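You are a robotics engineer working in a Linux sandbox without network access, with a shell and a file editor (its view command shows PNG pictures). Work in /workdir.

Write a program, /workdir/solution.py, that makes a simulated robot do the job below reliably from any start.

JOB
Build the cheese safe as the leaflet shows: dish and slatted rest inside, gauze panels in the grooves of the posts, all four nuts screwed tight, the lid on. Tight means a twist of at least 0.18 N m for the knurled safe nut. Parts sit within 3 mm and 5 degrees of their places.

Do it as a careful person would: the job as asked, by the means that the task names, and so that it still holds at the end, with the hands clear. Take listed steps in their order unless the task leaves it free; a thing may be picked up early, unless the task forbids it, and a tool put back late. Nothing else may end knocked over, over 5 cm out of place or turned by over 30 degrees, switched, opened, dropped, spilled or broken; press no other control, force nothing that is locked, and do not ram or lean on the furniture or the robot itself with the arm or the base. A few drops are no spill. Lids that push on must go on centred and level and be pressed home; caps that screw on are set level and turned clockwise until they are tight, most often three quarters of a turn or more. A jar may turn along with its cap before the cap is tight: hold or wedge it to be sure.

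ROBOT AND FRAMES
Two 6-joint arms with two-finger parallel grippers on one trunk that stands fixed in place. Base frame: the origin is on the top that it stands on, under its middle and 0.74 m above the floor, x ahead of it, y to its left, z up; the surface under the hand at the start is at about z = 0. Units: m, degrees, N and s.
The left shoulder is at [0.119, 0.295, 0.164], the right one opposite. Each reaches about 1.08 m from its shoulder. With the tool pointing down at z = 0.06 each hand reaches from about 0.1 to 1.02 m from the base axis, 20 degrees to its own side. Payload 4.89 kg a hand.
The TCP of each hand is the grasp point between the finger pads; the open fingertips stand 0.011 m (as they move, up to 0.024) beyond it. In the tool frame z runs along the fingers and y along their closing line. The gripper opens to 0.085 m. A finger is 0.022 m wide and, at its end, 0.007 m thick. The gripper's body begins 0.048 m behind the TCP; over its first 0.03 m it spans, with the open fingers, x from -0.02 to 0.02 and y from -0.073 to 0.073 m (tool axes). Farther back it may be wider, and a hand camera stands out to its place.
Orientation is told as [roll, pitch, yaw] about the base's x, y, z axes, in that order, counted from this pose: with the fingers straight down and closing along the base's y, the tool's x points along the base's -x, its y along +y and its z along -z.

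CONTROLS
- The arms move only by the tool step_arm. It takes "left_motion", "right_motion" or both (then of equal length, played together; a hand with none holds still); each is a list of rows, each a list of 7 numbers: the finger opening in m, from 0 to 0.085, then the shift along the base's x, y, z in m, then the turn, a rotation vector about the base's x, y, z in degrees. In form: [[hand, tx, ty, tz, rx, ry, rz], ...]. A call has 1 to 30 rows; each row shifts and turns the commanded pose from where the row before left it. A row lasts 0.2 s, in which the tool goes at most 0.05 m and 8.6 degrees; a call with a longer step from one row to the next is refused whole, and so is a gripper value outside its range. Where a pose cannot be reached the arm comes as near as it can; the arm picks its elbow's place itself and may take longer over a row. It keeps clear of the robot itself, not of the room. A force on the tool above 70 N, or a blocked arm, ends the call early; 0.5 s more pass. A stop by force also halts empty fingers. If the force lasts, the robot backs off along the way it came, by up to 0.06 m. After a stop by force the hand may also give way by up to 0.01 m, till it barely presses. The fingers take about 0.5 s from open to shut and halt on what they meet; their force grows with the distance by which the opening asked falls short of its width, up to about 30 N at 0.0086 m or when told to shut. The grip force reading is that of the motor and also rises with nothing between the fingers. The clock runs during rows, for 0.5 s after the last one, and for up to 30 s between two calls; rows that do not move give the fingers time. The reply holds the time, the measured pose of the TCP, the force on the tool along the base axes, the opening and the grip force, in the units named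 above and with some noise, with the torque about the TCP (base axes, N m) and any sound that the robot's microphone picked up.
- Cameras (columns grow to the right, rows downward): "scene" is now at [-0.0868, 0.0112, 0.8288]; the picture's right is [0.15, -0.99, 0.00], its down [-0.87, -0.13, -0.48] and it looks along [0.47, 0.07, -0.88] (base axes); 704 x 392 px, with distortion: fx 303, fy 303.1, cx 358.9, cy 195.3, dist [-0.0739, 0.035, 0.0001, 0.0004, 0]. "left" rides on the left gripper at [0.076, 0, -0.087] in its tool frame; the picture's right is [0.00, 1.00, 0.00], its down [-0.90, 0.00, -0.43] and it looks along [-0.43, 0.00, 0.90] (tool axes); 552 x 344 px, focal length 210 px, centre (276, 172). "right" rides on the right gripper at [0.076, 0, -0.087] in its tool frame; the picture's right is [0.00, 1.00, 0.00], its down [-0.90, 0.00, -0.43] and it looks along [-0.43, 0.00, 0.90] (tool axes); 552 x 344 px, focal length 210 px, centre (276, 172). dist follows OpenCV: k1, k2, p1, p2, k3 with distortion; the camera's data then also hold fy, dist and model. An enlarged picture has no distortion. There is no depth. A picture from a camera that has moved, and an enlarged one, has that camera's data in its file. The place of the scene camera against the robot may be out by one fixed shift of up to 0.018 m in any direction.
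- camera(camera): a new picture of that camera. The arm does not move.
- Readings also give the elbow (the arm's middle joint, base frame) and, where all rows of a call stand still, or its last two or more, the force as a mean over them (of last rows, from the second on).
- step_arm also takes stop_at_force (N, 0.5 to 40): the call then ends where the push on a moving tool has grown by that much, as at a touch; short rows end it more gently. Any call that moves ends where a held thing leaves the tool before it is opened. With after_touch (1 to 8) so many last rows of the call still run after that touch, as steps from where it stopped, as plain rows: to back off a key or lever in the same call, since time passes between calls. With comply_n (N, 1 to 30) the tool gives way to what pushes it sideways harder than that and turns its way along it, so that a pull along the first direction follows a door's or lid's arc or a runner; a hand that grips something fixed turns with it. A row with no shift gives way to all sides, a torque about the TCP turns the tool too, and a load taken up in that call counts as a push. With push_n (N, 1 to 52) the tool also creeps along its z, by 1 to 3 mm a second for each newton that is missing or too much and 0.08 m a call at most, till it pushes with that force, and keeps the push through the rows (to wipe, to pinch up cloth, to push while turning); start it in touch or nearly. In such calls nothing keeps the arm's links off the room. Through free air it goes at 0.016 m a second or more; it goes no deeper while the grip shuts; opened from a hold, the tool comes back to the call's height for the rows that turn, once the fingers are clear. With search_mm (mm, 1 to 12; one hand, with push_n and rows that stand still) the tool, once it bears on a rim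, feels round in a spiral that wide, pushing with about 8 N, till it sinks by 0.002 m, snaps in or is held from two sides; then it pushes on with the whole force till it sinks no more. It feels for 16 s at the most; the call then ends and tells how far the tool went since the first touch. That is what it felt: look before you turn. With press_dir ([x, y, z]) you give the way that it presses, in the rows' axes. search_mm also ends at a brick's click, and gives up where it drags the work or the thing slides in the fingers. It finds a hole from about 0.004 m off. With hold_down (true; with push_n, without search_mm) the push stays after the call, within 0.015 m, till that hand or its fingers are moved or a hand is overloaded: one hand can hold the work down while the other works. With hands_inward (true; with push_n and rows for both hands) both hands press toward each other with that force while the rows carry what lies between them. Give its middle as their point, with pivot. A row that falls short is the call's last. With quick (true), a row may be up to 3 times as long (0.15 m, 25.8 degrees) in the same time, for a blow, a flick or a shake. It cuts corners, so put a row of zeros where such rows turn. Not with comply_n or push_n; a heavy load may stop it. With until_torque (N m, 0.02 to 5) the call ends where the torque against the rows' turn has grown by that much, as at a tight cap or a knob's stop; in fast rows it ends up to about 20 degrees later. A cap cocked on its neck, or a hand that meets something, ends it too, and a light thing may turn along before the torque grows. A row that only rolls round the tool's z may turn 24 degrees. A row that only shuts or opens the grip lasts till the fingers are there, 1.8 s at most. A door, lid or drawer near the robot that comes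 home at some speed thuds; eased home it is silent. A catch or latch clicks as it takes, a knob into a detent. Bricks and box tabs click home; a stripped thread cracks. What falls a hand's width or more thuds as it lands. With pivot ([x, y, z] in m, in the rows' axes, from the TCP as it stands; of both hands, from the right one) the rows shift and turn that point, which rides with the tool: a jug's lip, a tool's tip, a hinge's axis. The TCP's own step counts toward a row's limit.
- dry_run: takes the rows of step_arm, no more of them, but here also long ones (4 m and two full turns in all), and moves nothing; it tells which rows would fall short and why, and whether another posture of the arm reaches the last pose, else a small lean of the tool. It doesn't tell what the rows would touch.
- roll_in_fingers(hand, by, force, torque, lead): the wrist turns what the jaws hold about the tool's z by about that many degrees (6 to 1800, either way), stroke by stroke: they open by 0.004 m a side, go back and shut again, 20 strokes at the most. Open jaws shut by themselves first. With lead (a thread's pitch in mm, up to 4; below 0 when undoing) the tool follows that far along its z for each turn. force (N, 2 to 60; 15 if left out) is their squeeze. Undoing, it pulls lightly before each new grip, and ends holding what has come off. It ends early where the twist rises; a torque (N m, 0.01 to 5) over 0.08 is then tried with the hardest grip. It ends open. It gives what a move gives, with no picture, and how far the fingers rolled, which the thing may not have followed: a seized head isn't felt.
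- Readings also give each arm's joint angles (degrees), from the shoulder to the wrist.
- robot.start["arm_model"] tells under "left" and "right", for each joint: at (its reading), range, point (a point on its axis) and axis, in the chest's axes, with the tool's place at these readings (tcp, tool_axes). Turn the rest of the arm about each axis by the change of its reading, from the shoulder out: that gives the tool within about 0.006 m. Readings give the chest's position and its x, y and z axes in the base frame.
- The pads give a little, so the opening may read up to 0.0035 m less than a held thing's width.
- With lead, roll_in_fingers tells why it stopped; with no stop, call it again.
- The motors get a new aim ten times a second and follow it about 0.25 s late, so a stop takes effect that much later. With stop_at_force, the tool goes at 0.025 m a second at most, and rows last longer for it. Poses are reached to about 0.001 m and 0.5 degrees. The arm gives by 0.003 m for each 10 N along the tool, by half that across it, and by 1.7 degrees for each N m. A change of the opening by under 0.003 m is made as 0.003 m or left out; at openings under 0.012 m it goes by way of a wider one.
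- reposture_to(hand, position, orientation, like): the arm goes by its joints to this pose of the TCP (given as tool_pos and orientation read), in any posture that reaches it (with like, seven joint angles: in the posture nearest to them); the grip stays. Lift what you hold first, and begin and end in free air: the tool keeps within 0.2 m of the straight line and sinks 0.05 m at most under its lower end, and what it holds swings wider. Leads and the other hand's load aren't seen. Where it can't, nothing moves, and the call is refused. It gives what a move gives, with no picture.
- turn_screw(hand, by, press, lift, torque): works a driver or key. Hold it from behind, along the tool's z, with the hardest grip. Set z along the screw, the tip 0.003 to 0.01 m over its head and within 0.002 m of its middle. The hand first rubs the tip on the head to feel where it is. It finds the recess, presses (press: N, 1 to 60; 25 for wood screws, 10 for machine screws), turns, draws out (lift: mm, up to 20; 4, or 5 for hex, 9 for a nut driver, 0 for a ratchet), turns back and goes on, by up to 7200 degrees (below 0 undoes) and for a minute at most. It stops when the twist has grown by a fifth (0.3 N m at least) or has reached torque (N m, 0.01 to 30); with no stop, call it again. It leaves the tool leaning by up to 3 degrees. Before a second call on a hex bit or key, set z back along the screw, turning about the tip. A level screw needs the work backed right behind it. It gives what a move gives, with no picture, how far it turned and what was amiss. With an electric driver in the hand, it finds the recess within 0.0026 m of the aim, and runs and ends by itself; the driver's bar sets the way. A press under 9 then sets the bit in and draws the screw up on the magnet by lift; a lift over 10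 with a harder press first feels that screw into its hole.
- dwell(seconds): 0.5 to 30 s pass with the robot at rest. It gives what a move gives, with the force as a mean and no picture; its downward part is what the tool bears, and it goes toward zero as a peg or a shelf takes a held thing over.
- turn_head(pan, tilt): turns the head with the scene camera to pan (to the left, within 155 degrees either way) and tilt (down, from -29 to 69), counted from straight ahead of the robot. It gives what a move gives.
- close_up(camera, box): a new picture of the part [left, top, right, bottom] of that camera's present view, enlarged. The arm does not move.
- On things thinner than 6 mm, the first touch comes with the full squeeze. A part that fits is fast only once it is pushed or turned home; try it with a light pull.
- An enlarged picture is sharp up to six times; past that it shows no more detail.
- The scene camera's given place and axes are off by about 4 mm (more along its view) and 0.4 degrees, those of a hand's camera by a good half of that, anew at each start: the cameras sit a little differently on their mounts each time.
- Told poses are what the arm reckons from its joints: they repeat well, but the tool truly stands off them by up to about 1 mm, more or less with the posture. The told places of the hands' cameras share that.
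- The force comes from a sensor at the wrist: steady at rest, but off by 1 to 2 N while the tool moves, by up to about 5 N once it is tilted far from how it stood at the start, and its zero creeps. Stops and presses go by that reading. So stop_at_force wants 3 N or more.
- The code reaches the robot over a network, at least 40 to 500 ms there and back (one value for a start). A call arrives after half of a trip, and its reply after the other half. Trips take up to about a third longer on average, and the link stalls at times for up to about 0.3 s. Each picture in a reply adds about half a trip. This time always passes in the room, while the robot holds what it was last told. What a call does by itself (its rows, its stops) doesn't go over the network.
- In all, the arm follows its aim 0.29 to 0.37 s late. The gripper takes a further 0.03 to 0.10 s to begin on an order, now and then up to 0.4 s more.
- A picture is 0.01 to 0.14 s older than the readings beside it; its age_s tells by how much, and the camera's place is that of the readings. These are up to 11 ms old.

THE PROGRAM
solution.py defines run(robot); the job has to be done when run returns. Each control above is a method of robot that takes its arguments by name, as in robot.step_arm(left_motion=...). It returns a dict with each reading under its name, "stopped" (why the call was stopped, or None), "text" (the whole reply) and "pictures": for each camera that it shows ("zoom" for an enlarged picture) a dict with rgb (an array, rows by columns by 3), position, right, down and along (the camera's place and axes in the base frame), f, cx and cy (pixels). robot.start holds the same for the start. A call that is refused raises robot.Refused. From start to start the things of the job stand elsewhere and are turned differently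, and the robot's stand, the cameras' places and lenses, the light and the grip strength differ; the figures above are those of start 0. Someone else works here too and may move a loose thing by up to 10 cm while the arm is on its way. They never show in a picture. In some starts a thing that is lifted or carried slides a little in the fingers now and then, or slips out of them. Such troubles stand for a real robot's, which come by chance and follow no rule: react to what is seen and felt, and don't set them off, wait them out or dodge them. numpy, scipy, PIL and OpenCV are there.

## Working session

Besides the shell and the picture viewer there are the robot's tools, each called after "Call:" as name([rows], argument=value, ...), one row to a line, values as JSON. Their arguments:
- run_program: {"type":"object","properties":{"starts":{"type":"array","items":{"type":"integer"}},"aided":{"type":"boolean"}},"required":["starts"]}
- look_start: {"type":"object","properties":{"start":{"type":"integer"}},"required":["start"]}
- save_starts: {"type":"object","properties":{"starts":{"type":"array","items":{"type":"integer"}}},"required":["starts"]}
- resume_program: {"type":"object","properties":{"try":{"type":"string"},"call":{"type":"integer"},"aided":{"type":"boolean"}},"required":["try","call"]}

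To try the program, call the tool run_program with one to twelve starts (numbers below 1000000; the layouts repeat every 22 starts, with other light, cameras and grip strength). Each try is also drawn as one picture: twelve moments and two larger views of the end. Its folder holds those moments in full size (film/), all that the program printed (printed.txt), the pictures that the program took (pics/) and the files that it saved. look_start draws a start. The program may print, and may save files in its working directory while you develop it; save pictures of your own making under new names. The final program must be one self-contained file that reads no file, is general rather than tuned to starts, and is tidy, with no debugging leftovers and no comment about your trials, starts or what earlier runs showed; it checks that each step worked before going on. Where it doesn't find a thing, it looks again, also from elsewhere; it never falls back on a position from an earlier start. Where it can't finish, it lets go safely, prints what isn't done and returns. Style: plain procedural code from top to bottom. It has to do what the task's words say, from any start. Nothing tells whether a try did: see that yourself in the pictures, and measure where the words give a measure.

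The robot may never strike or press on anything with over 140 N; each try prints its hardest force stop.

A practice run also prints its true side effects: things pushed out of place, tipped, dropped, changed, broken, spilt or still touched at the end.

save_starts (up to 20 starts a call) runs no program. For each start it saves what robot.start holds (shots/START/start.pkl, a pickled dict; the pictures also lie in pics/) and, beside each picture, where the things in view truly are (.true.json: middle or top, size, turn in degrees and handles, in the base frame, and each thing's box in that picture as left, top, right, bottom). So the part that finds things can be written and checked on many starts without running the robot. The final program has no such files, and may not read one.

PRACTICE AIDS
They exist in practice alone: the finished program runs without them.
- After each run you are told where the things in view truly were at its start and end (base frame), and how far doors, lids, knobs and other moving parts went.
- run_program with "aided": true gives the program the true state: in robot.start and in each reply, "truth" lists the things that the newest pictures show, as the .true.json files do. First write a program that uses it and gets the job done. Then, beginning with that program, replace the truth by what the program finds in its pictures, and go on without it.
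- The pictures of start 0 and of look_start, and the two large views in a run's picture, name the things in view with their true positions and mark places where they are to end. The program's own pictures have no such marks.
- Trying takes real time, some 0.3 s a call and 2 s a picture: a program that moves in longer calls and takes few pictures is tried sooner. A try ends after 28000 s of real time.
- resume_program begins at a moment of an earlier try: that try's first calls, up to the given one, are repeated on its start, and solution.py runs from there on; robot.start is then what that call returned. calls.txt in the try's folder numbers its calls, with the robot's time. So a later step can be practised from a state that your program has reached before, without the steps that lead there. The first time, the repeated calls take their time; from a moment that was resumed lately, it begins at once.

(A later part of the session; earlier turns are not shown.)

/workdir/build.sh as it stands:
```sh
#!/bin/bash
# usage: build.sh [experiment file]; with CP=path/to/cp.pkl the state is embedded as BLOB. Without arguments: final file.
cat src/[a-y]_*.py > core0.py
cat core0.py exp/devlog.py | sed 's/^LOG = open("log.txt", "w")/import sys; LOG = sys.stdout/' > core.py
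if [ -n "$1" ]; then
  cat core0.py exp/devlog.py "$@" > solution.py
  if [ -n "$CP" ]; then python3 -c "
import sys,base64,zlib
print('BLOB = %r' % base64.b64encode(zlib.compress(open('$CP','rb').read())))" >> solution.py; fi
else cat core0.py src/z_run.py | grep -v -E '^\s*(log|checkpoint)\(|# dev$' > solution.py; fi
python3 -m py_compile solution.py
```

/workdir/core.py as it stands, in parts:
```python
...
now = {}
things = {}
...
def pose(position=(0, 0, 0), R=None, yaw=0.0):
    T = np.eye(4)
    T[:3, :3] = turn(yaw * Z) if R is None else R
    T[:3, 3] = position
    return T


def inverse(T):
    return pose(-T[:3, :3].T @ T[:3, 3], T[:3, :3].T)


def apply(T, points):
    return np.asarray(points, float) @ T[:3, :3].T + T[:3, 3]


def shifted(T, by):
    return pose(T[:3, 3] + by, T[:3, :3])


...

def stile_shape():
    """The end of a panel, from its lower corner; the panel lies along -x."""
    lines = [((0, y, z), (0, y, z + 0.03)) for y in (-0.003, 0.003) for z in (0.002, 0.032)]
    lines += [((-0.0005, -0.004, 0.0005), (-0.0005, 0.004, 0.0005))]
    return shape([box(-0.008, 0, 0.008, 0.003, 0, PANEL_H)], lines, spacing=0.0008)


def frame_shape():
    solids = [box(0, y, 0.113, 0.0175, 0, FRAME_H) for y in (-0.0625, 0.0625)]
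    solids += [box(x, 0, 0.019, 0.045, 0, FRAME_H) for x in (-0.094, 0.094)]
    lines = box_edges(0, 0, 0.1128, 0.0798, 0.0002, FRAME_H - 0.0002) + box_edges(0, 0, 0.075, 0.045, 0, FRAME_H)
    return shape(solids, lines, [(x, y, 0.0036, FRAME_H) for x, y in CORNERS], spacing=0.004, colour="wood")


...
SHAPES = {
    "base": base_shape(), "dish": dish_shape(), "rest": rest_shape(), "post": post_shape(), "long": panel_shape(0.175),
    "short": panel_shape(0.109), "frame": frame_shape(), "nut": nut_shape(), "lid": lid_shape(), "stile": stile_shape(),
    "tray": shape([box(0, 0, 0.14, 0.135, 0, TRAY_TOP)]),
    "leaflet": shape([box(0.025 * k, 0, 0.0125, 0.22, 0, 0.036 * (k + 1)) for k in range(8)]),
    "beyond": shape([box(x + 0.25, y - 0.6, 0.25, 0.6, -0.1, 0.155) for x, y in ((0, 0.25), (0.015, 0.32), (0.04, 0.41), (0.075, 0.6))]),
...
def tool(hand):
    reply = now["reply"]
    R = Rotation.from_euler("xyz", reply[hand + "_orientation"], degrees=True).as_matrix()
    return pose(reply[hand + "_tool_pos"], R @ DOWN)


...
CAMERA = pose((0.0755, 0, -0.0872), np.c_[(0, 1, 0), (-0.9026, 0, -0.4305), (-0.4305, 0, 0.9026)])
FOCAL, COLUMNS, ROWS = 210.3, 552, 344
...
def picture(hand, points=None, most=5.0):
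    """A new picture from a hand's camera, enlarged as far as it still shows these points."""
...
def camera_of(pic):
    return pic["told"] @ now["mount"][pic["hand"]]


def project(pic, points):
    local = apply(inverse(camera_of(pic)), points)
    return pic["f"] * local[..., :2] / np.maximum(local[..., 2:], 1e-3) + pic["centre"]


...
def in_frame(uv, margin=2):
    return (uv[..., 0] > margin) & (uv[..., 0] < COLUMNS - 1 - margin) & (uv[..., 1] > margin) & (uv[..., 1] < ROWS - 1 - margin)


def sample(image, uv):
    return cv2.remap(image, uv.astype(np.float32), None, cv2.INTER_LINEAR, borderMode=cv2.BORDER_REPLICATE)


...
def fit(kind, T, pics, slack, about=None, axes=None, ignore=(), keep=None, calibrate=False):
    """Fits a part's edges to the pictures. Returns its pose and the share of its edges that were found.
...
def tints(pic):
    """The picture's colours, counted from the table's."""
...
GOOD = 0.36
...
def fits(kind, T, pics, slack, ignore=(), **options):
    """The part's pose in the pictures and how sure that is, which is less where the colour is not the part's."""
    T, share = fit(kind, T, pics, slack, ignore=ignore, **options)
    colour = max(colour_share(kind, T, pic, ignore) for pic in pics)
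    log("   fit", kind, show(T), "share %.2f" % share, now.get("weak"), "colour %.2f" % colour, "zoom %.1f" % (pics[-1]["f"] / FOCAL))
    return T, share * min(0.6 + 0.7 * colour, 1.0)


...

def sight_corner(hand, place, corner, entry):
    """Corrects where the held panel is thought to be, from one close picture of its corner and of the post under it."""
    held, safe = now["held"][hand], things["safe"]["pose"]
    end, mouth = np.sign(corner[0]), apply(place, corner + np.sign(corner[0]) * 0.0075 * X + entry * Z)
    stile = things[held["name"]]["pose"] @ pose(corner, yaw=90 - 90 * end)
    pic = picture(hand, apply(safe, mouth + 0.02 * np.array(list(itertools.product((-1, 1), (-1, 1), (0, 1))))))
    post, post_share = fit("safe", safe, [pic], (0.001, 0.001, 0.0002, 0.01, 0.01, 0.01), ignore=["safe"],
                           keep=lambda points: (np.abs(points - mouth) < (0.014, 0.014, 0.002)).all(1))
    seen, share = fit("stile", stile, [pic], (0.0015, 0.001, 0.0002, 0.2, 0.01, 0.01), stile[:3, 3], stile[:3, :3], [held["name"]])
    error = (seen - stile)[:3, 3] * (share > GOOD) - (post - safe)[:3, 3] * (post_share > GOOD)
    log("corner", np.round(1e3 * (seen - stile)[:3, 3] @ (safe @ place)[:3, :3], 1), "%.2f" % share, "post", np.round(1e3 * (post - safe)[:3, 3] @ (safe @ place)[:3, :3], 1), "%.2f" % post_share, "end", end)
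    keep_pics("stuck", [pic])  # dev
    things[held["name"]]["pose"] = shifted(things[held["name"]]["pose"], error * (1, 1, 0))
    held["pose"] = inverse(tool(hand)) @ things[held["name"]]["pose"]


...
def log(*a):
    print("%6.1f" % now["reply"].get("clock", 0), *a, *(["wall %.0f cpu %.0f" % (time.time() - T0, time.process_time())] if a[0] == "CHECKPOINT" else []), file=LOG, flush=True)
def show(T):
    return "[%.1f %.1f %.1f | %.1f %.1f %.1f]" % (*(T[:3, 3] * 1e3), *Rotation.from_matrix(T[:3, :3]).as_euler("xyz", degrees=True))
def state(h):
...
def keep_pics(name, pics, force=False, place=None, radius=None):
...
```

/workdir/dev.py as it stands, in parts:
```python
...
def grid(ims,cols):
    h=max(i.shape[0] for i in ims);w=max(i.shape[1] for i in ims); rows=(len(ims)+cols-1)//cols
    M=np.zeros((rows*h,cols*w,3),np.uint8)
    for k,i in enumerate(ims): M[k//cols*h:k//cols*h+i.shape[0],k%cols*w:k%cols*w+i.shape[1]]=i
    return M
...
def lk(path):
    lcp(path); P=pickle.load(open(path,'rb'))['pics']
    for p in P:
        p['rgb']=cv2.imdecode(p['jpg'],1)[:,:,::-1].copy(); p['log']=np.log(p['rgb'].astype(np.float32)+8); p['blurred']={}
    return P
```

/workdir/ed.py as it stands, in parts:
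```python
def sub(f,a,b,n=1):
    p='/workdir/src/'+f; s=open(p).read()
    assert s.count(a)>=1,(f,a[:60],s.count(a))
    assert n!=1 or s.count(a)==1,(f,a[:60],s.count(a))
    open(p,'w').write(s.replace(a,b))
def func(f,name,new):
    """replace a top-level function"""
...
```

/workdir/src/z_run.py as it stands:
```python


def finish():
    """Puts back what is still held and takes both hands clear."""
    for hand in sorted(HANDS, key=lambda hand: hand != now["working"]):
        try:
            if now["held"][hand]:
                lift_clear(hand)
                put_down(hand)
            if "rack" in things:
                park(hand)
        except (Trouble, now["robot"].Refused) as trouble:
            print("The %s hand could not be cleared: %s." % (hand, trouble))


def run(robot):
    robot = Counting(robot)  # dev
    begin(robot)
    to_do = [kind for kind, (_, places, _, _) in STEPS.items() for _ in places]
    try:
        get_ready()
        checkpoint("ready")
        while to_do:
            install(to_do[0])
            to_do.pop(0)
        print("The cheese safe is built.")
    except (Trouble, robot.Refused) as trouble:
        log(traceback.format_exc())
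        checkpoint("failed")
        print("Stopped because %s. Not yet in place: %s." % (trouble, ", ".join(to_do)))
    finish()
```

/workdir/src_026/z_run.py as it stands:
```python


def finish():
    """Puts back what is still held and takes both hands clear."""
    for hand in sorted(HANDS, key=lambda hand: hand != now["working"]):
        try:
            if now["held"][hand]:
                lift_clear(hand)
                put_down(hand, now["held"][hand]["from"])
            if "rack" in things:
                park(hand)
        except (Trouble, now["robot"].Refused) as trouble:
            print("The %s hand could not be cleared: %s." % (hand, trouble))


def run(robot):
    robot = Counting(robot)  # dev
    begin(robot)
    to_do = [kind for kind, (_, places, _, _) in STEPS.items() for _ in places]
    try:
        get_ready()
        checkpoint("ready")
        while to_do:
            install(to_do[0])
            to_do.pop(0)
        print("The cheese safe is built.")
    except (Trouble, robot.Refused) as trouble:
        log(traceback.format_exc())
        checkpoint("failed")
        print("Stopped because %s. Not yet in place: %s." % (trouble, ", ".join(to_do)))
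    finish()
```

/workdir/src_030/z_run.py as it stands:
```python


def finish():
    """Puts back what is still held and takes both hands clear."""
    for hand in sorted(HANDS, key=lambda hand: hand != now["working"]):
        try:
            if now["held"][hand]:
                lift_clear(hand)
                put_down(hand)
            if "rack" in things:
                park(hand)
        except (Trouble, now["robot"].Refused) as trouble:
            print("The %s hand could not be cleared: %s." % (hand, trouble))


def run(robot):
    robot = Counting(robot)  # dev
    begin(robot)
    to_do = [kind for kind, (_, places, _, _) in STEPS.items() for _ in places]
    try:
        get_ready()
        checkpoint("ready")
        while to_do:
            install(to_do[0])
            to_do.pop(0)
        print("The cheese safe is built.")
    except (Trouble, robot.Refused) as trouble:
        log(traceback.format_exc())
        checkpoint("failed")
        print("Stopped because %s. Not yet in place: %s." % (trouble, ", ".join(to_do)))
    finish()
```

```bash
cd /workdir && cp -r src src_035 && ./build.sh src/z_run.py && for s in 177 179 222 233 234 235 236 238 239 240 241; do echo == $s; grep -E "corner \[|RESULT" runs/035_start$s/log.txt | cut -c1-120; done
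```

```text
== 177
 271.3 corner [ 0.5 -0.2  0. ] 0.97 post [0.5 0.3 0. ] 0.65 end -1.0
 287.2 RESULT short True misses 0 bias [0. 0. 0.]
 299.1 corner [-0.6 -0.6 -0. ] 0.96 post [0.2 0.  0. ] 0.64 end -1.0
 315.1 RESULT short True misses 0 bias [ 1.11 -0.06 -0.68]
 327.4 corner [1.8 0.7 0.1] 0.95 post [-0.5  0.1  0. ] 0.69 end -1.0
 343.3 RESULT short True misses 0 bias [-2.02 -0.8   0.04]
 355.6 corner [2.1 0.9 0.1] 0.95 post [-0.6 -0.3  0. ] 0.72 end -1.0
 371.6 RESULT short True misses 0 bias [-2.02 -1.62 -0.46]
 384.0 corner [-1.3  1.1 -0.1] 0.94 post [-0.1 -0.2  0. ] 0.56 end -1.0
 399.9 RESULT short True misses 0 bias [ 1.76 -1.34  0.36]
 412.1 corner [-0.1  1.2 -0. ] 0.64 post [ 0.1 -0.1  0. ] 0.67 end -1.0
 424.6 RESULT short False misses 0 bias [ 2.18 -1.43 -0.34]
 436.2 corner [-0.2  0.8 -0. ] 0.59 post [-0.2  0.   0. ] 0.61 end -1.0
 449.1 RESULT short False misses 1 bias [ 2.18 -1.43 -0.34]
 460.6 corner [ 1.5 -0.7  0.1] 0.50 post [-0.   0.1  0. ] 0.67 end -1.0
== 179
 298.2 corner [-0.3  0.  -0. ] 0.94 post [-0.1 -0.   0. ] 0.89 end -1.0
 314.7 RESULT long True misses 0 bias [0. 0. 0.]
 328.7 corner [-1.2  0.  -0. ] 0.29 post [0.4 0.2 0. ] 0.74 end -1.0
 335.6 RESULT long False misses 0 bias [ 2.4  -0.93 -0.25]
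 348.8 corner [-0.2  0.2 -0. ] 0.73 post [0.3 0.2 0. ] 0.72 end -1.0
 365.3 RESULT long True misses 0 bias [ 2.4  -0.93 -0.25]
 379.3 corner [-1.2  0.  -0. ] 0.93 post [ 0.8 -0.2  0. ] 0.67 end -1.0
 395.7 RESULT long True misses 0 bias [ 2.28 -1.43 -0.04]
 409.8 corner [-0.3 -0.  -0. ] 0.95 post [0.2 0.1 0. ] 0.66 end -1.0
 426.3 RESULT long True misses 0 bias [-0.12  0.22 -0.27]
 440.4 corner [-0.5  0.  -0. ] 0.95 post [ 0.4 -0.2  0. ] 0.75 end -1.0
 456.9 RESULT long True misses 0 bias [ 0.04 -1.7  -0.41]
 470.7 corner [0. 0. 0.] 0.00 post [ 0.1 -0.   0. ] 0.84 end -1.0
 487.2 RESULT long True misses 0 bias [-1.87 -0.6   0.2 ]
 501.3 corner [0. 0. 0.] 0.98 post [ 0.6 -0.   0. ] 0.78 end -1.0
== 222
 263.7 corner [0. 0. 0.] 0.97 post [0.1 0.3 0. ] 0.93 end -1.0
 279.9 RESULT long True misses 0 bias [0. 0. 0.]
 292.6 corner [0.5 0.  0. ] 0.85 post [0.3 0.4 0. ] 0.92 end -1.0
 308.7 RESULT long True misses 0 bias [-0.06  0.83 -0.38]
 321.2 corner [ 1.6 -0.   0.1] 0.87 post [0.2 0.1 0. ] 0.87 end -1.0
 337.2 RESULT long True misses 0 bias [-1.28  1.13  0.24]
 349.6 corner [0.4 0.  0. ] 0.85 post [0.4 0.1 0. ] 0.80 end -1.0
 365.8 RESULT long True misses 0 bias [-0.5   0.53 -0.43]
 378.1 corner [-1.9 -0.  -0.1] 0.97 post [ 0.2 -0.1  0. ] 0.71 end -1.0
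 394.3 RESULT long True misses 0 bias [ 1.75 -0.75 -0.  ]
 407.0 corner [-2.5 -0.  -0.1] 0.75 post [-0.1  0.3  0. ] 0.74 end -1.0
 423.1 RESULT long True misses 0 bias [ 2.48  0.97 -0.38]
 435.6 corner [-1.6  0.  -0.1] 0.67 post [0.2 0.2 0. ] 0.77 end -1.0
 441.8 RESULT long False misses 0 bias [ 1.64  1.47 -0.15]
 453.4 corner [ 0.2 -0.   0. ] 0.98 post [ 0.4 -0.3  0. ] 0.82 end -1.0
== 233
== 234
 271.5 corner [ 0.2 -0.6  0. ] 0.97 post [0.1 0.1 0. ] 0.61 end -1.0
 287.5 RESULT short True misses 0 bias [0. 0. 0.]
 299.5 corner [ 2.4 -0.   0.2] 0.96 post [ 0.6 -0.   0. ] 0.64 end -1.0
 315.5 RESULT short True misses 0 bias [-1.27 -0.25 -0.39]
 327.2 corner [1.9 1.2 0.1] 0.97 post [ 0.3 -0.1  0. ] 0.61 end -1.0
 343.2 RESULT short True misses 0 bias [-1.6  -1.45  0.14]
 355.5 corner [ 1.8 -1.4  0.1] 0.96 post [0.2 0.2 0. ] 0.56 end -1.0
 371.5 RESULT short True misses 0 bias [-1.45  1.68  0.56]
 383.3 corner [ 2.5 -1.7  0.2] 0.94 post [ 0.2  0.4 -0. ] 0.54 end -1.0
 399.3 RESULT short True misses 0 bias [-1.61  1.2  -0.59]
 411.1 corner [ 0.2 -0.4  0. ] 0.97 post [0.3 0.1 0. ] 0.63 end -1.0
 427.1 RESULT short True misses 0 bias [0.48 0.63 0.42]
 439.2 corner [-0.1 -1.2 -0. ] 0.95 post [0.2 0.2 0. ] 0.61 end -1.0
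 455.2 RESULT short True misses 0 bias [ 0.84  0.57 -0.1 ]
 467.1 corner [ 0.3 -0.2  0. ] 0.96 post [ 0.2 -0.3  0. ] 0.56 end -1.0
== 235
 289.6 corner [-0.1  0.1 -0. ] 0.97 post [-0.1  0.1  0. ] 0.82 end -1.0
 305.8 RESULT long True misses 0 bias [0. 0. 0.]
 319.2 corner [-1.7 -0.3 -0.1] 0.92 post [0.2 0.  0. ] 0.85 end -1.0
 335.5 RESULT long True misses 0 bias [2.03 1.01 0.41]
 348.8 corner [-2.7 -0.  -0.1] 0.91 post [0.3 0.  0. ] 0.88 end -1.0
 361.9 RESULT long False misses 0 bias [-0.49 -1.21 -0.39]
 374.6 corner [ 2.  -0.   0.1] 0.19 post [0.2 0.1 0. ] 0.68 end -1.0
 387.9 RESULT long False misses 1 bias [-0.49 -1.21 -0.39]
 400.5 corner [-2.4 -0.  -0.1] 0.89 post [0.3 0.1 0. ] 0.74 end -1.0
 413.9 RESULT long False misses 2 bias [-0.49 -1.21 -0.39]
 426.8 corner [-3.   0.  -0.1] 0.80 post [0.2 0.  0. ] 0.73 end -1.0
 440.4 RESULT long False misses 3 bias [-0.49 -1.21 -0.39]
 453.3 corner [-2.4  0.  -0.1] 0.89 post [0.3 0.1 0. ] 0.75 end -1.0
 465.6 RESULT long False misses 4 bias [-0.49 -1.21 -0.39]
 478.4 corner [-3.4  0.  -0.1] 0.85 post [-0.2 -0.2 -0. ] 0.76 end -1.0
== 236
 249.7 corner [-0.3 -0.  -0. ] 0.96 post [-0.  -0.1  0. ] 0.82 end -1.0
 265.0 RESULT long True misses 0 bias [0. 0. 0.]
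 274.5 corner [-1.7 -0.  -0.1] 0.94 post [0.2 0.3 0. ] 0.76 end -1.0
 289.5 RESULT long True misses 0 bias [0.81 1.12 0.38]
 299.3 corner [-1.3 -0.  -0.1] 0.94 post [0.2 0.5 0. ] 0.79 end -1.0
 314.6 RESULT long True misses 0 bias [1.   0.12 0.12]
 324.3 corner [0.3 0.  0. ] 0.18 post [0.  0.1 0. ] 0.69 end -1.0
 339.3 RESULT long True misses 0 bias [-1.61 -0.06  0.04]
 349.1 corner [-1.9 -0.  -0.1] 0.92 post [ 0.1 -0.1  0. ] 0.69 end -1.0
 364.4 RESULT long True misses 0 bias [1.95 0.34 0.08]
 374.2 corner [-0.9  0.  -0. ] 0.85 post [0.2 0.1 0. ] 0.77 end -1.0
 389.4 RESULT long True misses 0 bias [0.26 1.25 0.02]
 399.3 corner [-1. -0. -0.] 0.66 post [0.1 0.  0. ] 0.72 end -1.0
 414.3 RESULT long True misses 0 bias [ 0.7   1.01 -0.43]
 424.7 corner [-0.4  0.  -0. ] 0.97 post [ 0.1 -0.1  0. ] 0.69 end -1.0
== 238
 286.4 corner [-0.4  0.3 -0. ] 0.96 post [-0.1  0.1  0. ] 0.69 end -1.0
 303.1 RESULT short True misses 0 bias [0. 0. 0.]
 317.9 corner [-1.  -0.1 -0.1] 0.82 post [ 0.3 -0.3  0. ] 0.75 end -1.0
 334.6 RESULT short True misses 0 bias [ 2.17  0.08 -0.16]
 349.1 corner [-1.1  0.7 -0.1] 0.96 post [-0.1 -0.   0. ] 0.77 end -1.0
 361.9 RESULT short False misses 0 bias [ 0.92 -1.1  -0.54]
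 375.8 corner [-1.4  0.6 -0.1] 0.95 post [-0. -0.  0.] 0.60 end -1.0
 387.2 RESULT short False misses 1 bias [ 0.92 -1.1  -0.54]
 401.0 corner [-1.3  0.4 -0.1] 0.94 post [-0.1 -0.2  0. ] 0.61 end -1.0
 417.6 RESULT short True misses 2 bias [ 0.92 -1.1  -0.54]
 432.3 corner [-1.7  1.1 -0.1] 0.92 post [-0.2 -0.   0. ] 0.68 end -1.0
 449.1 RESULT short True misses 0 bias [ 1.33 -0.7   0.48]
 463.6 corner [ 1.2 -0.7  0.1] 0.95 post [ 0.1 -0.2  0. ] 0.71 end -1.0
 480.3 RESULT short True misses 0 bias [-2.09  0.82  0.15]
 494.8 corner [-0.8 -0.  -0. ] 0.96 post [ 0.1 -0.3  0. ] 0.72 end -1.0
== 239
 283.1 corner [ 0. -0.  0.] 0.97 post [ 0.2 -0.2  0. ] 0.95 end -1.0
 299.4 RESULT long True misses 0 bias [0. 0. 0.]
 312.4 corner [ 0.5 -0.   0. ] 0.97 post [-0.   0.4  0. ] 0.84 end -1.0
 328.7 RESULT long True misses 0 bias [-0.92  0.55  0.27]
 341.4 corner [-0.7  0.  -0. ] 0.88 post [ 0.2 -0.   0. ] 0.88 end -1.0
 357.7 RESULT long True misses 0 bias [ 0.69  0.82 -0.32]
 370.5 corner [-0.6  0.  -0. ] 0.62 post [-0.1  0.   0. ] 0.74 end -1.0
 377.1 RESULT long False misses 0 bias [ 0.63 -1.57  0.29]
 389.1 corner [-0.7  0.  -0. ] 0.67 post [-0.1  0.2  0. ] 0.81 end -1.0
 405.4 RESULT long True misses 0 bias [ 0.63 -1.57  0.29]
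 418.4 corner [-1.2  0.  -0. ] 0.83 post [-0.1  0.1  0. ] 0.58 end -1.0
 431.6 RESULT long False misses 0 bias [ 2.23  0.3  -0.18]
 443.9 corner [-1.9  0.  -0.1] 0.64 post [ 0.5 -0.3  0. ] 0.88 end -1.0
 460.2 RESULT long True misses 1 bias [ 2.23  0.3  -0.18]
 473.2 corner [-0.6  0.  -0. ] 0.96 post [0.2 0.1 0. ] 0.78 end -1.0
== 240
 297.7 corner [ 0.2 -0.3  0. ] 0.97 post [ 0.1 -0.1  0. ] 0.68 end -1.0
 314.2 RESULT short True misses 0 bias [0. 0. 0.]
 328.4 corner [ 0.8 -1.1  0.1] 0.97 post [ 0.  -0.2  0. ] 0.66 end -1.0
 345.0 RESULT short True misses 0 bias [-0.38  0.4  -0.28]
 359.5 corner [-1.3  1.1 -0.1] 0.96 post [-0.  0.  0.] 0.62 end -1.0
 376.0 RESULT short True misses 0 bias [ 1.55 -1.    0.2 ]
 390.4 corner [ 1.7 -0.2  0.1] 0.97 post [0.1 0.3 0. ] 0.64 end -1.0
 406.9 RESULT short True misses 0 bias [-1.49  0.38  0.2 ]
 421.2 corner [2.2 1.1 0.2] 0.97 post [0.4 0.1 0. ] 0.67 end -1.0
 437.7 RESULT short True misses 0 bias [-2.18 -1.36 -0.08]
 452.1 corner [-1.9  0.2 -0.1] 0.94 post [-0.  -0.1  0. ] 0.59 end -1.0
 468.7 RESULT short True misses 0 bias [2.31 0.23 0.56]
 482.8 corner [0.3 0.7 0. ] 0.98 post [-0.1  0.   0. ] 0.65 end -1.0
 499.3 RESULT short True misses 0 bias [-0.36 -1.52 -0.4 ]
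 513.4 corner [-0.  -0.2 -0. ] 0.97 post [-0.4 -0.1  0. ] 0.60 end -1.0
== 241
 246.4 corner [ 0.8  0.1 -0.1] 0.96 post [-0.1  0.2  0. ] 0.68 end 1.0
 261.6 RESULT short True misses 0 bias [0. 0. 0.]
 271.3 corner [-2.2  1.   0.2] 0.95 post [-0.2  0.5  0. ] 0.68 end 1.0
 286.6 RESULT short True misses 0 bias [ 2.48 -0.51  0.21]
 296.4 corner [-2.2  2.8  0.1] 0.87 post [-0.2  0.2 -0. ] 0.66 end 1.0
 311.8 RESULT short True misses 0 bias [ 1.98 -1.27 -0.61]
 321.5 corner [-1.7  2.2  0.1] 0.90 post [-0.  -0.2 -0. ] 0.58 end 1.0
 336.9 RESULT short True misses 0 bias [ 1.56 -1.22 -0.55]
 346.8 corner [-0.1  1.   0. ] 0.91 post [ 0.2  0.  -0. ] 0.61 end 1.0
 362.2 RESULT short True misses 0 bias [-0.27 -0.43  0.06]
 371.9 corner [-1.8 -0.7  0.1] 0.93 post [-0.4 -0.3  0. ] 0.68 end 1.0
 387.4 RESULT short True misses 0 bias [ 0.85  1.72 -0.47]
 397.1 corner [-0.8  0.3  0.1] 0.92 post [-0.3  0.2  0. ] 0.67 end 1.0
 412.5 RESULT short True misses 0 bias [-0.12  0.23  0.06]
 422.3 corner [-0.4  0.5  0. ] 0.94 post [-0.1 -0.1  0. ] 0.69 end 1.0
```

```bash
cd /workdir && cat > t29.py <<'E'
import sys,glob
from dev import *
from core import *
ims=[]
for f in sys.argv[1:]:
    P=lk(f); hand='left'; held=now['held'][hand]; name=held['name']; kind=things[name]['kind']; panel=things[name]['pose']; safe=things['safe']['pose']
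    end=np.sign(apply(inverse(held["pose"]), CAMERA[:3, 3])[0]); corner=end*SHAPES[kind]['solids'][0,3]*X
    pic=P[0]; stile=panel@pose(corner,yaw=90-90*end)
    print(f[5:], 'eye in stile', np.round(1e3*apply(inverse(stile),camera_of(pic)[:3,3])), 'zoom %.1f'%(pic['f']/FOCAL))
    c=apply(panel,corner); uv=project(pic,c); r=int(0.014*pic['f']/np.linalg.norm(camera_of(pic)[:3,3]-c)); s=240/(2*r)
    M=np.float32([[s,0,120-s*uv[0]],[0,s,120-s*uv[1]]])
    im=cv2.warpAffine(pic['rgb'][:,:,::-1].copy(),M,(240,240),flags=cv2.INTER_CUBIC); im=np.uint8(255*(im/255.)**0.7)
    t=tints(pic); g=cv2.warpAffine(np.float32(t[...,1]),M,(240,240),flags=cv2.INTER_CUBIC)
    g=cv2.cvtColor(np.uint8(np.clip(128-g*350,0,255)),cv2.COLOR_GRAY2BGR)
    for a,b in (((0,-.003,0),(0,.003,0)),((0,-.003,0),(0,-.003,.06)),((0,.003,0),(0,.003,.06))):
        for u in (project(pic,apply(stile,np.linspace(a,b,12)))-uv)*s+(120,120): cv2.circle(g,(int(round(u[0])),int(round(u[1]))),1,(0,0,255),-1)
    cv2.putText(im,f[-28:-9],(3,12),0,.4,(255,255,255)); ims+= [im,g]
cv2.imwrite('v/a.png',grid(ims,6))
E
python3 t29.py runs/035_start{177,179,235,239}/k_0{03,09,18}_stuck.pkl
```

```text
035_start177/k_003_stuck.pkl eye in stile [ 22.  -1. 203.] zoom 5.0
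035_start177/k_009_stuck.pkl eye in stile [ 20.  -2. 203.] zoom 5.0
035_start177/k_018_stuck.pkl eye in stile [ 23.  -3. 204.] zoom 5.0
035_start179/k_003_stuck.pkl eye in stile [  8.  -1. 175.] zoom 5.0
035_start179/k_009_stuck.pkl eye in stile [ 14.  -0. 169.] zoom 5.0
035_start179/k_018_stuck.pkl eye in stile [ 11.  -1. 172.] zoom 5.0
035_start235/k_003_stuck.pkl eye in stile [ 15.   1. 186.] zoom 5.0
035_start235/k_009_stuck.pkl eye in stile [ 15.   1. 186.] zoom 5.0
035_start235/k_018_stuck.pkl eye in stile [ 11.   2. 190.] zoom 5.0
035_start239/k_003_stuck.pkl eye in stile [ 11.  -0. 182.] zoom 5.0
035_start239/k_009_stuck.pkl eye in stile [ 12.   1. 182.] zoom 5.0
035_start239/k_018_stuck.pkl eye in stile [ 14.   0. 182.] zoom 5.0
```

View /workdir/v/a.png

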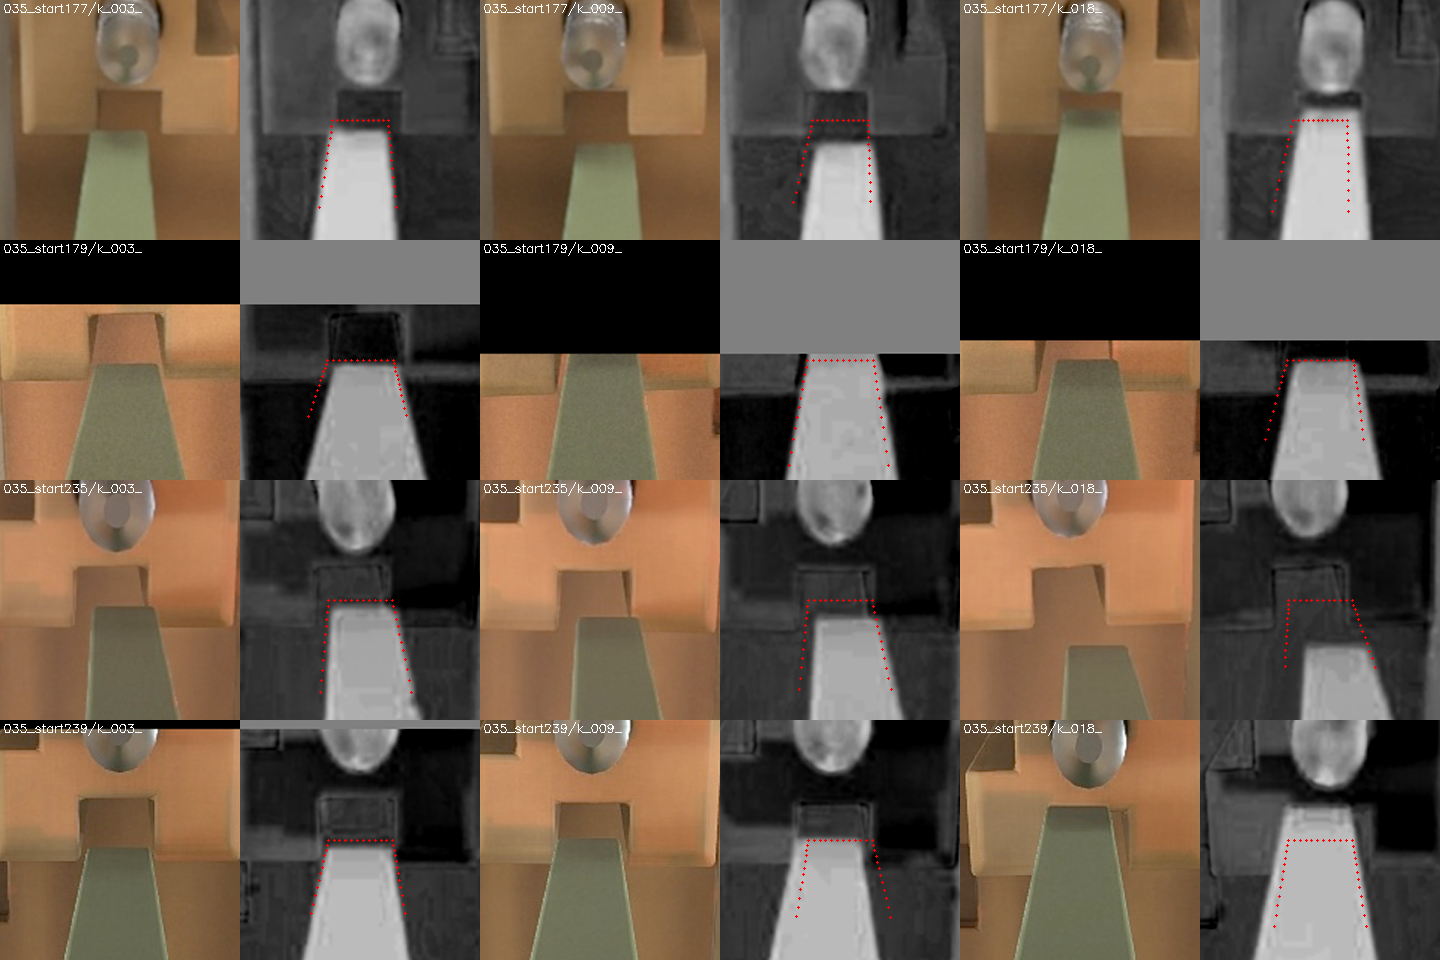

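```bash
cd /workdir && cat ed.py && python3 - <<'E'
from ed import *
func('src/f_hand.py','sight_corner','''def green_tip(pic, stile):
    """How far the lower corner of a panel's green end shows off its thought place, along and across the panel."""
    cell = 0.0001
    xs, ys = np.arange(-0.01, 0.006, cell), np.arange(-0.009, 0.009, cell)
    uv = project(pic, apply(stile, np.dstack([*np.meshgrid(xs, ys, indexing="ij"), np.zeros((len(xs), len(ys)))])))
    red, shown = sample(tints(pic)[..., 1], uv), in_frame(uv, 1)
    paint, wood = np.percentile(red[shown], (10, 85)) if shown.mean() > 0.3 else (0, 0)
    _, labels = cv2.connectedComponents(np.uint8((red < (paint + wood) / 2) & shown))
    green = (labels == labels[10, len(ys) // 2]) & (labels > 0)
    tip = np.count_nonzero(green.sum(1) * cell > 0.004)
    near_tip = green[tip - 9:tip - 3]
    if wood - paint < 0.2 or not 10 < tip < len(xs) - 3 or near_tip.sum(1).max() * cell > 0.0085:
        return np.zeros(3)
    across = ys[near_tip.nonzero()[1]].mean()
    is_end = shown[tip + 2, len(ys) // 2] and apply(inverse(stile), camera_of(pic)[:3, 3])[0] > xs[tip] + 0.002
    return np.array([xs[tip] * is_end, across, 0])


def sight_corner(hand, place, corner, entry):
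    """Corrects where the held panel is thought to be, from one close picture of its corner and of the post under it."""
    held, safe = now["held"][hand], things["safe"]["pose"]
    end, mouth = np.sign(corner[0]), apply(place, corner + np.sign(corner[0]) * 0.0075 * X + entry * Z)
    stile = things[held["name"]]["pose"] @ pose(corner, yaw=90 - 90 * end)
    pic = picture(hand, apply(safe, mouth + 0.02 * np.array(list(itertools.product((-1, 1), (-1, 1), (0, 1))))))
    post, share = fit("safe", safe, [pic], (0.001, 0.001, 0.0002, 0.01, 0.01, 0.01), ignore=["safe"],
                      keep=lambda points: (np.abs(points - mouth) < (0.014, 0.014, 0.002)).all(1))
    error = stile[:3, :3] @ green_tip(pic, stile) - (post - safe)[:3, 3] * (share > GOOD)
    log("corner", np.round(1e3 * stile[:3, :3] @ green_tip(pic, stile) @ (safe @ place)[:3, :3], 1), "post", np.round(1e3 * (post - safe)[:3, 3] @ (safe @ place)[:3, :3], 1), "%.2f" % share, "end", end)
    keep_pics("stuck", [pic])  # dev
    things[held["name"]]["pose"] = shifted(things[held["name"]]["pose"], error * (1, 1, 0))
    held["pose"] = inverse(tool(hand)) @ things[held["name"]]["pose"]
''')
import re
s=open('src/b_shapes.py').read()
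a=s.index('def stile_shape'); b=s.index('def frame_shape'); s=s[:a]+s[b:]
s=s.replace(' "stile": stile_shape(),','')
open('src/b_shapes.py','w').write(s)
E
./build.sh src/z_run.py
cat > t27.py <<'E'
import sys,glob
from dev import *
from core import *
ims=[]
for f in sys.argv[1:]:
    P=lk(f); hand='left'; held=now['held'][hand]; name=held['name']; kind=things[name]['kind']; panel=things[name]['pose']; safe=things['safe']['pose']
    end=np.sign(apply(inverse(held["pose"]), CAMERA[:3, 3])[0]); corner=end*SHAPES[kind]['solids'][0,3]*X
    pic=P[0]; stile=panel@pose(corner,yaw=90-90*end)
    e=green_tip(pic,stile)
    c=apply(panel,corner); uv=project(pic,c); r=int(0.010*pic['f']/np.linalg.norm(camera_of(pic)[:3,3]-c)); s=130/(2*r)
    M=np.float32([[s,0,65-s*uv[0]],[0,s,65-s*uv[1]]])
    im=cv2.warpAffine(pic['rgb'][:,:,::-1].copy(),M,(130,130),flags=cv2.INTER_CUBIC); im=np.uint8(255*(im/255.)**0.7)
    for u in (project(pic,apply(stile,e+np.linspace((0,-.003,0),(0,.003,0),2)))-uv)*s+(65,65): cv2.circle(im,(int(round(u[0])),int(round(u[1]))),1,(0,0,255),-1)
    cv2.putText(im,f[14:17]+f[19:23]+' %.1f %.1f'%tuple(e[:2]*1e3),(1,10),0,.35,(255,255,255)); ims.append(im)
cv2.imwrite('v/a.png',grid(ims,11))
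E
python3 t27.py runs/035_start*/k_*stuck*
```

```text
def sub(f,a,b,n=1):
    p='/workdir/src/'+f; s=open(p).read()
    assert s.count(a)>=1,(f,a[:60],s.count(a))
    assert n!=1 or s.count(a)==1,(f,a[:60],s.count(a))
    open(p,'w').write(s.replace(a,b))
def func(f,name,new):
    """replace a top-level function"""
    import re
    p='/workdir/src/'+f; s=open(p).read()
    a=s.index('def '+name+'('); m=re.search(r'\n\n\n(?=\S)|\n*\Z',s[a:])
    b=a+m.start()
    if new.strip(): s=s[:a]+new.strip('\n')+s[b:]
    else: s=s[:a]+s[b:].lstrip('\n')
    open(p,'w').write(s)Traceback (most recent call last):
  File "<stdin>", line 2, in <module>
  File "/workdir/ed.py", line 9, in func
    p='/workdir/src/'+f; s=open(p).read()
                           ~~~~^^^
FileNotFoundError: [Errno 2] No such file or directory: '/workdir/src/src/f_hand.py'
Traceback (most recent call last):
  File "/workdir/t27.py", line 9, in <module>
    e=green_tip(pic,stile)
      ^^^^^^^^^
NameError: name 'green_tip' is not defined
```

View /workdir/v/a.png

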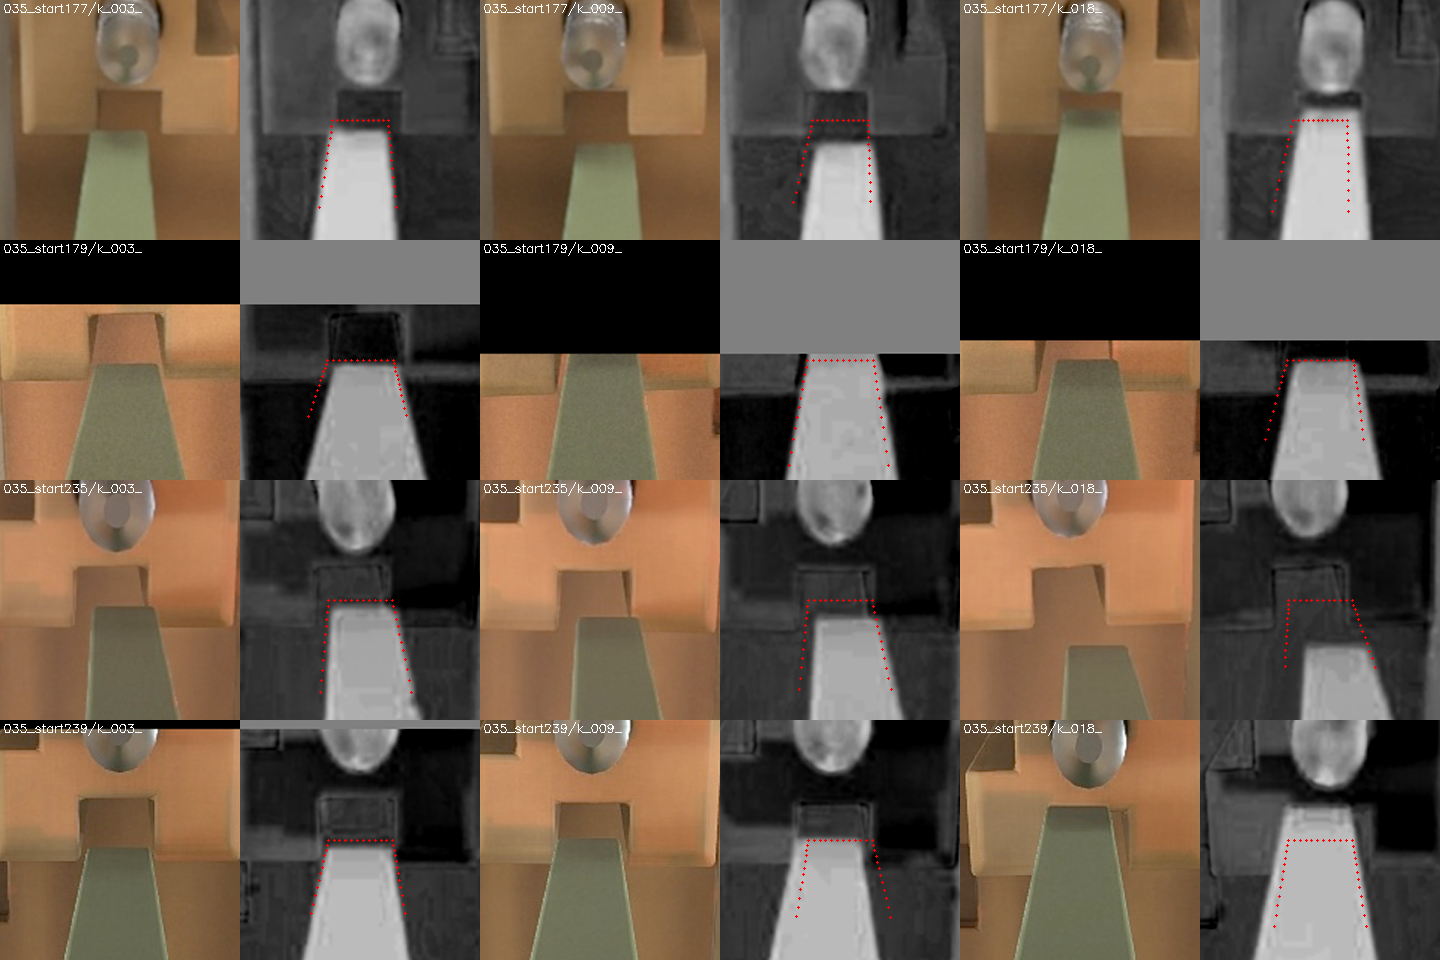

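```bash
cd /workdir && python3 - <<'E'
from ed import *
func('f_hand.py','sight_corner','''def green_tip(pic, stile):
    """How far the lower corner of a panel's green end shows off its thought place, along and across the panel."""
    cell = 0.0001
    xs, ys = np.arange(-0.01, 0.006, cell), np.arange(-0.009, 0.009, cell)
    uv = project(pic, apply(stile, np.dstack([*np.meshgrid(xs, ys, indexing="ij"), np.zeros((len(xs), len(ys)))])))
    red, shown = sample(tints(pic)[..., 1], uv), in_frame(uv, 1)
    paint, wood = np.percentile(red[shown], (10, 85)) if shown.mean() > 0.3 else (0, 0)
    _, labels = cv2.connectedComponents(np.uint8((red < (paint + wood) / 2) & shown))
    green = (labels == labels[10, len(ys) // 2]) & (labels > 0)
    tip = np.count_nonzero(green.sum(1) * cell > 0.004)
    near_tip = green[tip - 9:tip - 3]
    if wood - paint < 0.2 or not 10 < tip < len(xs) - 3 or near_tip.sum(1).max() * cell > 0.0085:
        return np.zeros(3)
    across = ys[near_tip.nonzero()[1]].mean()
    is_end = shown[tip + 2, len(ys) // 2] and apply(inverse(stile), camera_of(pic)[:3, 3])[0] > xs[tip] + 0.002
    return np.array([xs[tip] * is_end, across, 0])


def sight_corner(hand, place, corner, entry):
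    """Corrects where the held panel is thought to be, from one close picture of its corner and of the post under it."""
    held, safe = now["held"][hand], things["safe"]["pose"]
    end, mouth = np.sign(corner[0]), apply(place, corner + np.sign(corner[0]) * 0.0075 * X + entry * Z)
    stile = things[held["name"]]["pose"] @ pose(corner, yaw=90 - 90 * end)
    pic = picture(hand, apply(safe, mouth + 0.02 * np.array(list(itertools.product((-1, 1), (-1, 1), (0, 1))))))
    post, share = fit("safe", safe, [pic], (0.001, 0.001, 0.0002, 0.01, 0.01, 0.01), ignore=["safe"],
                      keep=lambda points: (np.abs(points - mouth) < (0.014, 0.014, 0.002)).all(1))
    error = stile[:3, :3] @ green_tip(pic, stile) - (post - safe)[:3, 3] * (share > GOOD)
    log("corner", np.round(1e3 * stile[:3, :3] @ green_tip(pic, stile) @ (safe @ place)[:3, :3], 1), "post", np.round(1e3 * (post - safe)[:3, 3] @ (safe @ place)[:3, :3], 1), "%.2f" % share, "end", end)
    keep_pics("stuck", [pic])  # dev
    things[held["name"]]["pose"] = shifted(things[held["name"]]["pose"], error * (1, 1, 0))
    held["pose"] = inverse(tool(hand)) @ things[held["name"]]["pose"]
''')
func('b_shapes.py','stile_shape','')
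sub('b_shapes.py',' "stile": stile_shape(),','')
E
./build.sh src/z_run.py; python3 t27.py runs/035_start*/k_*stuck*
```

```text
(no output)
```

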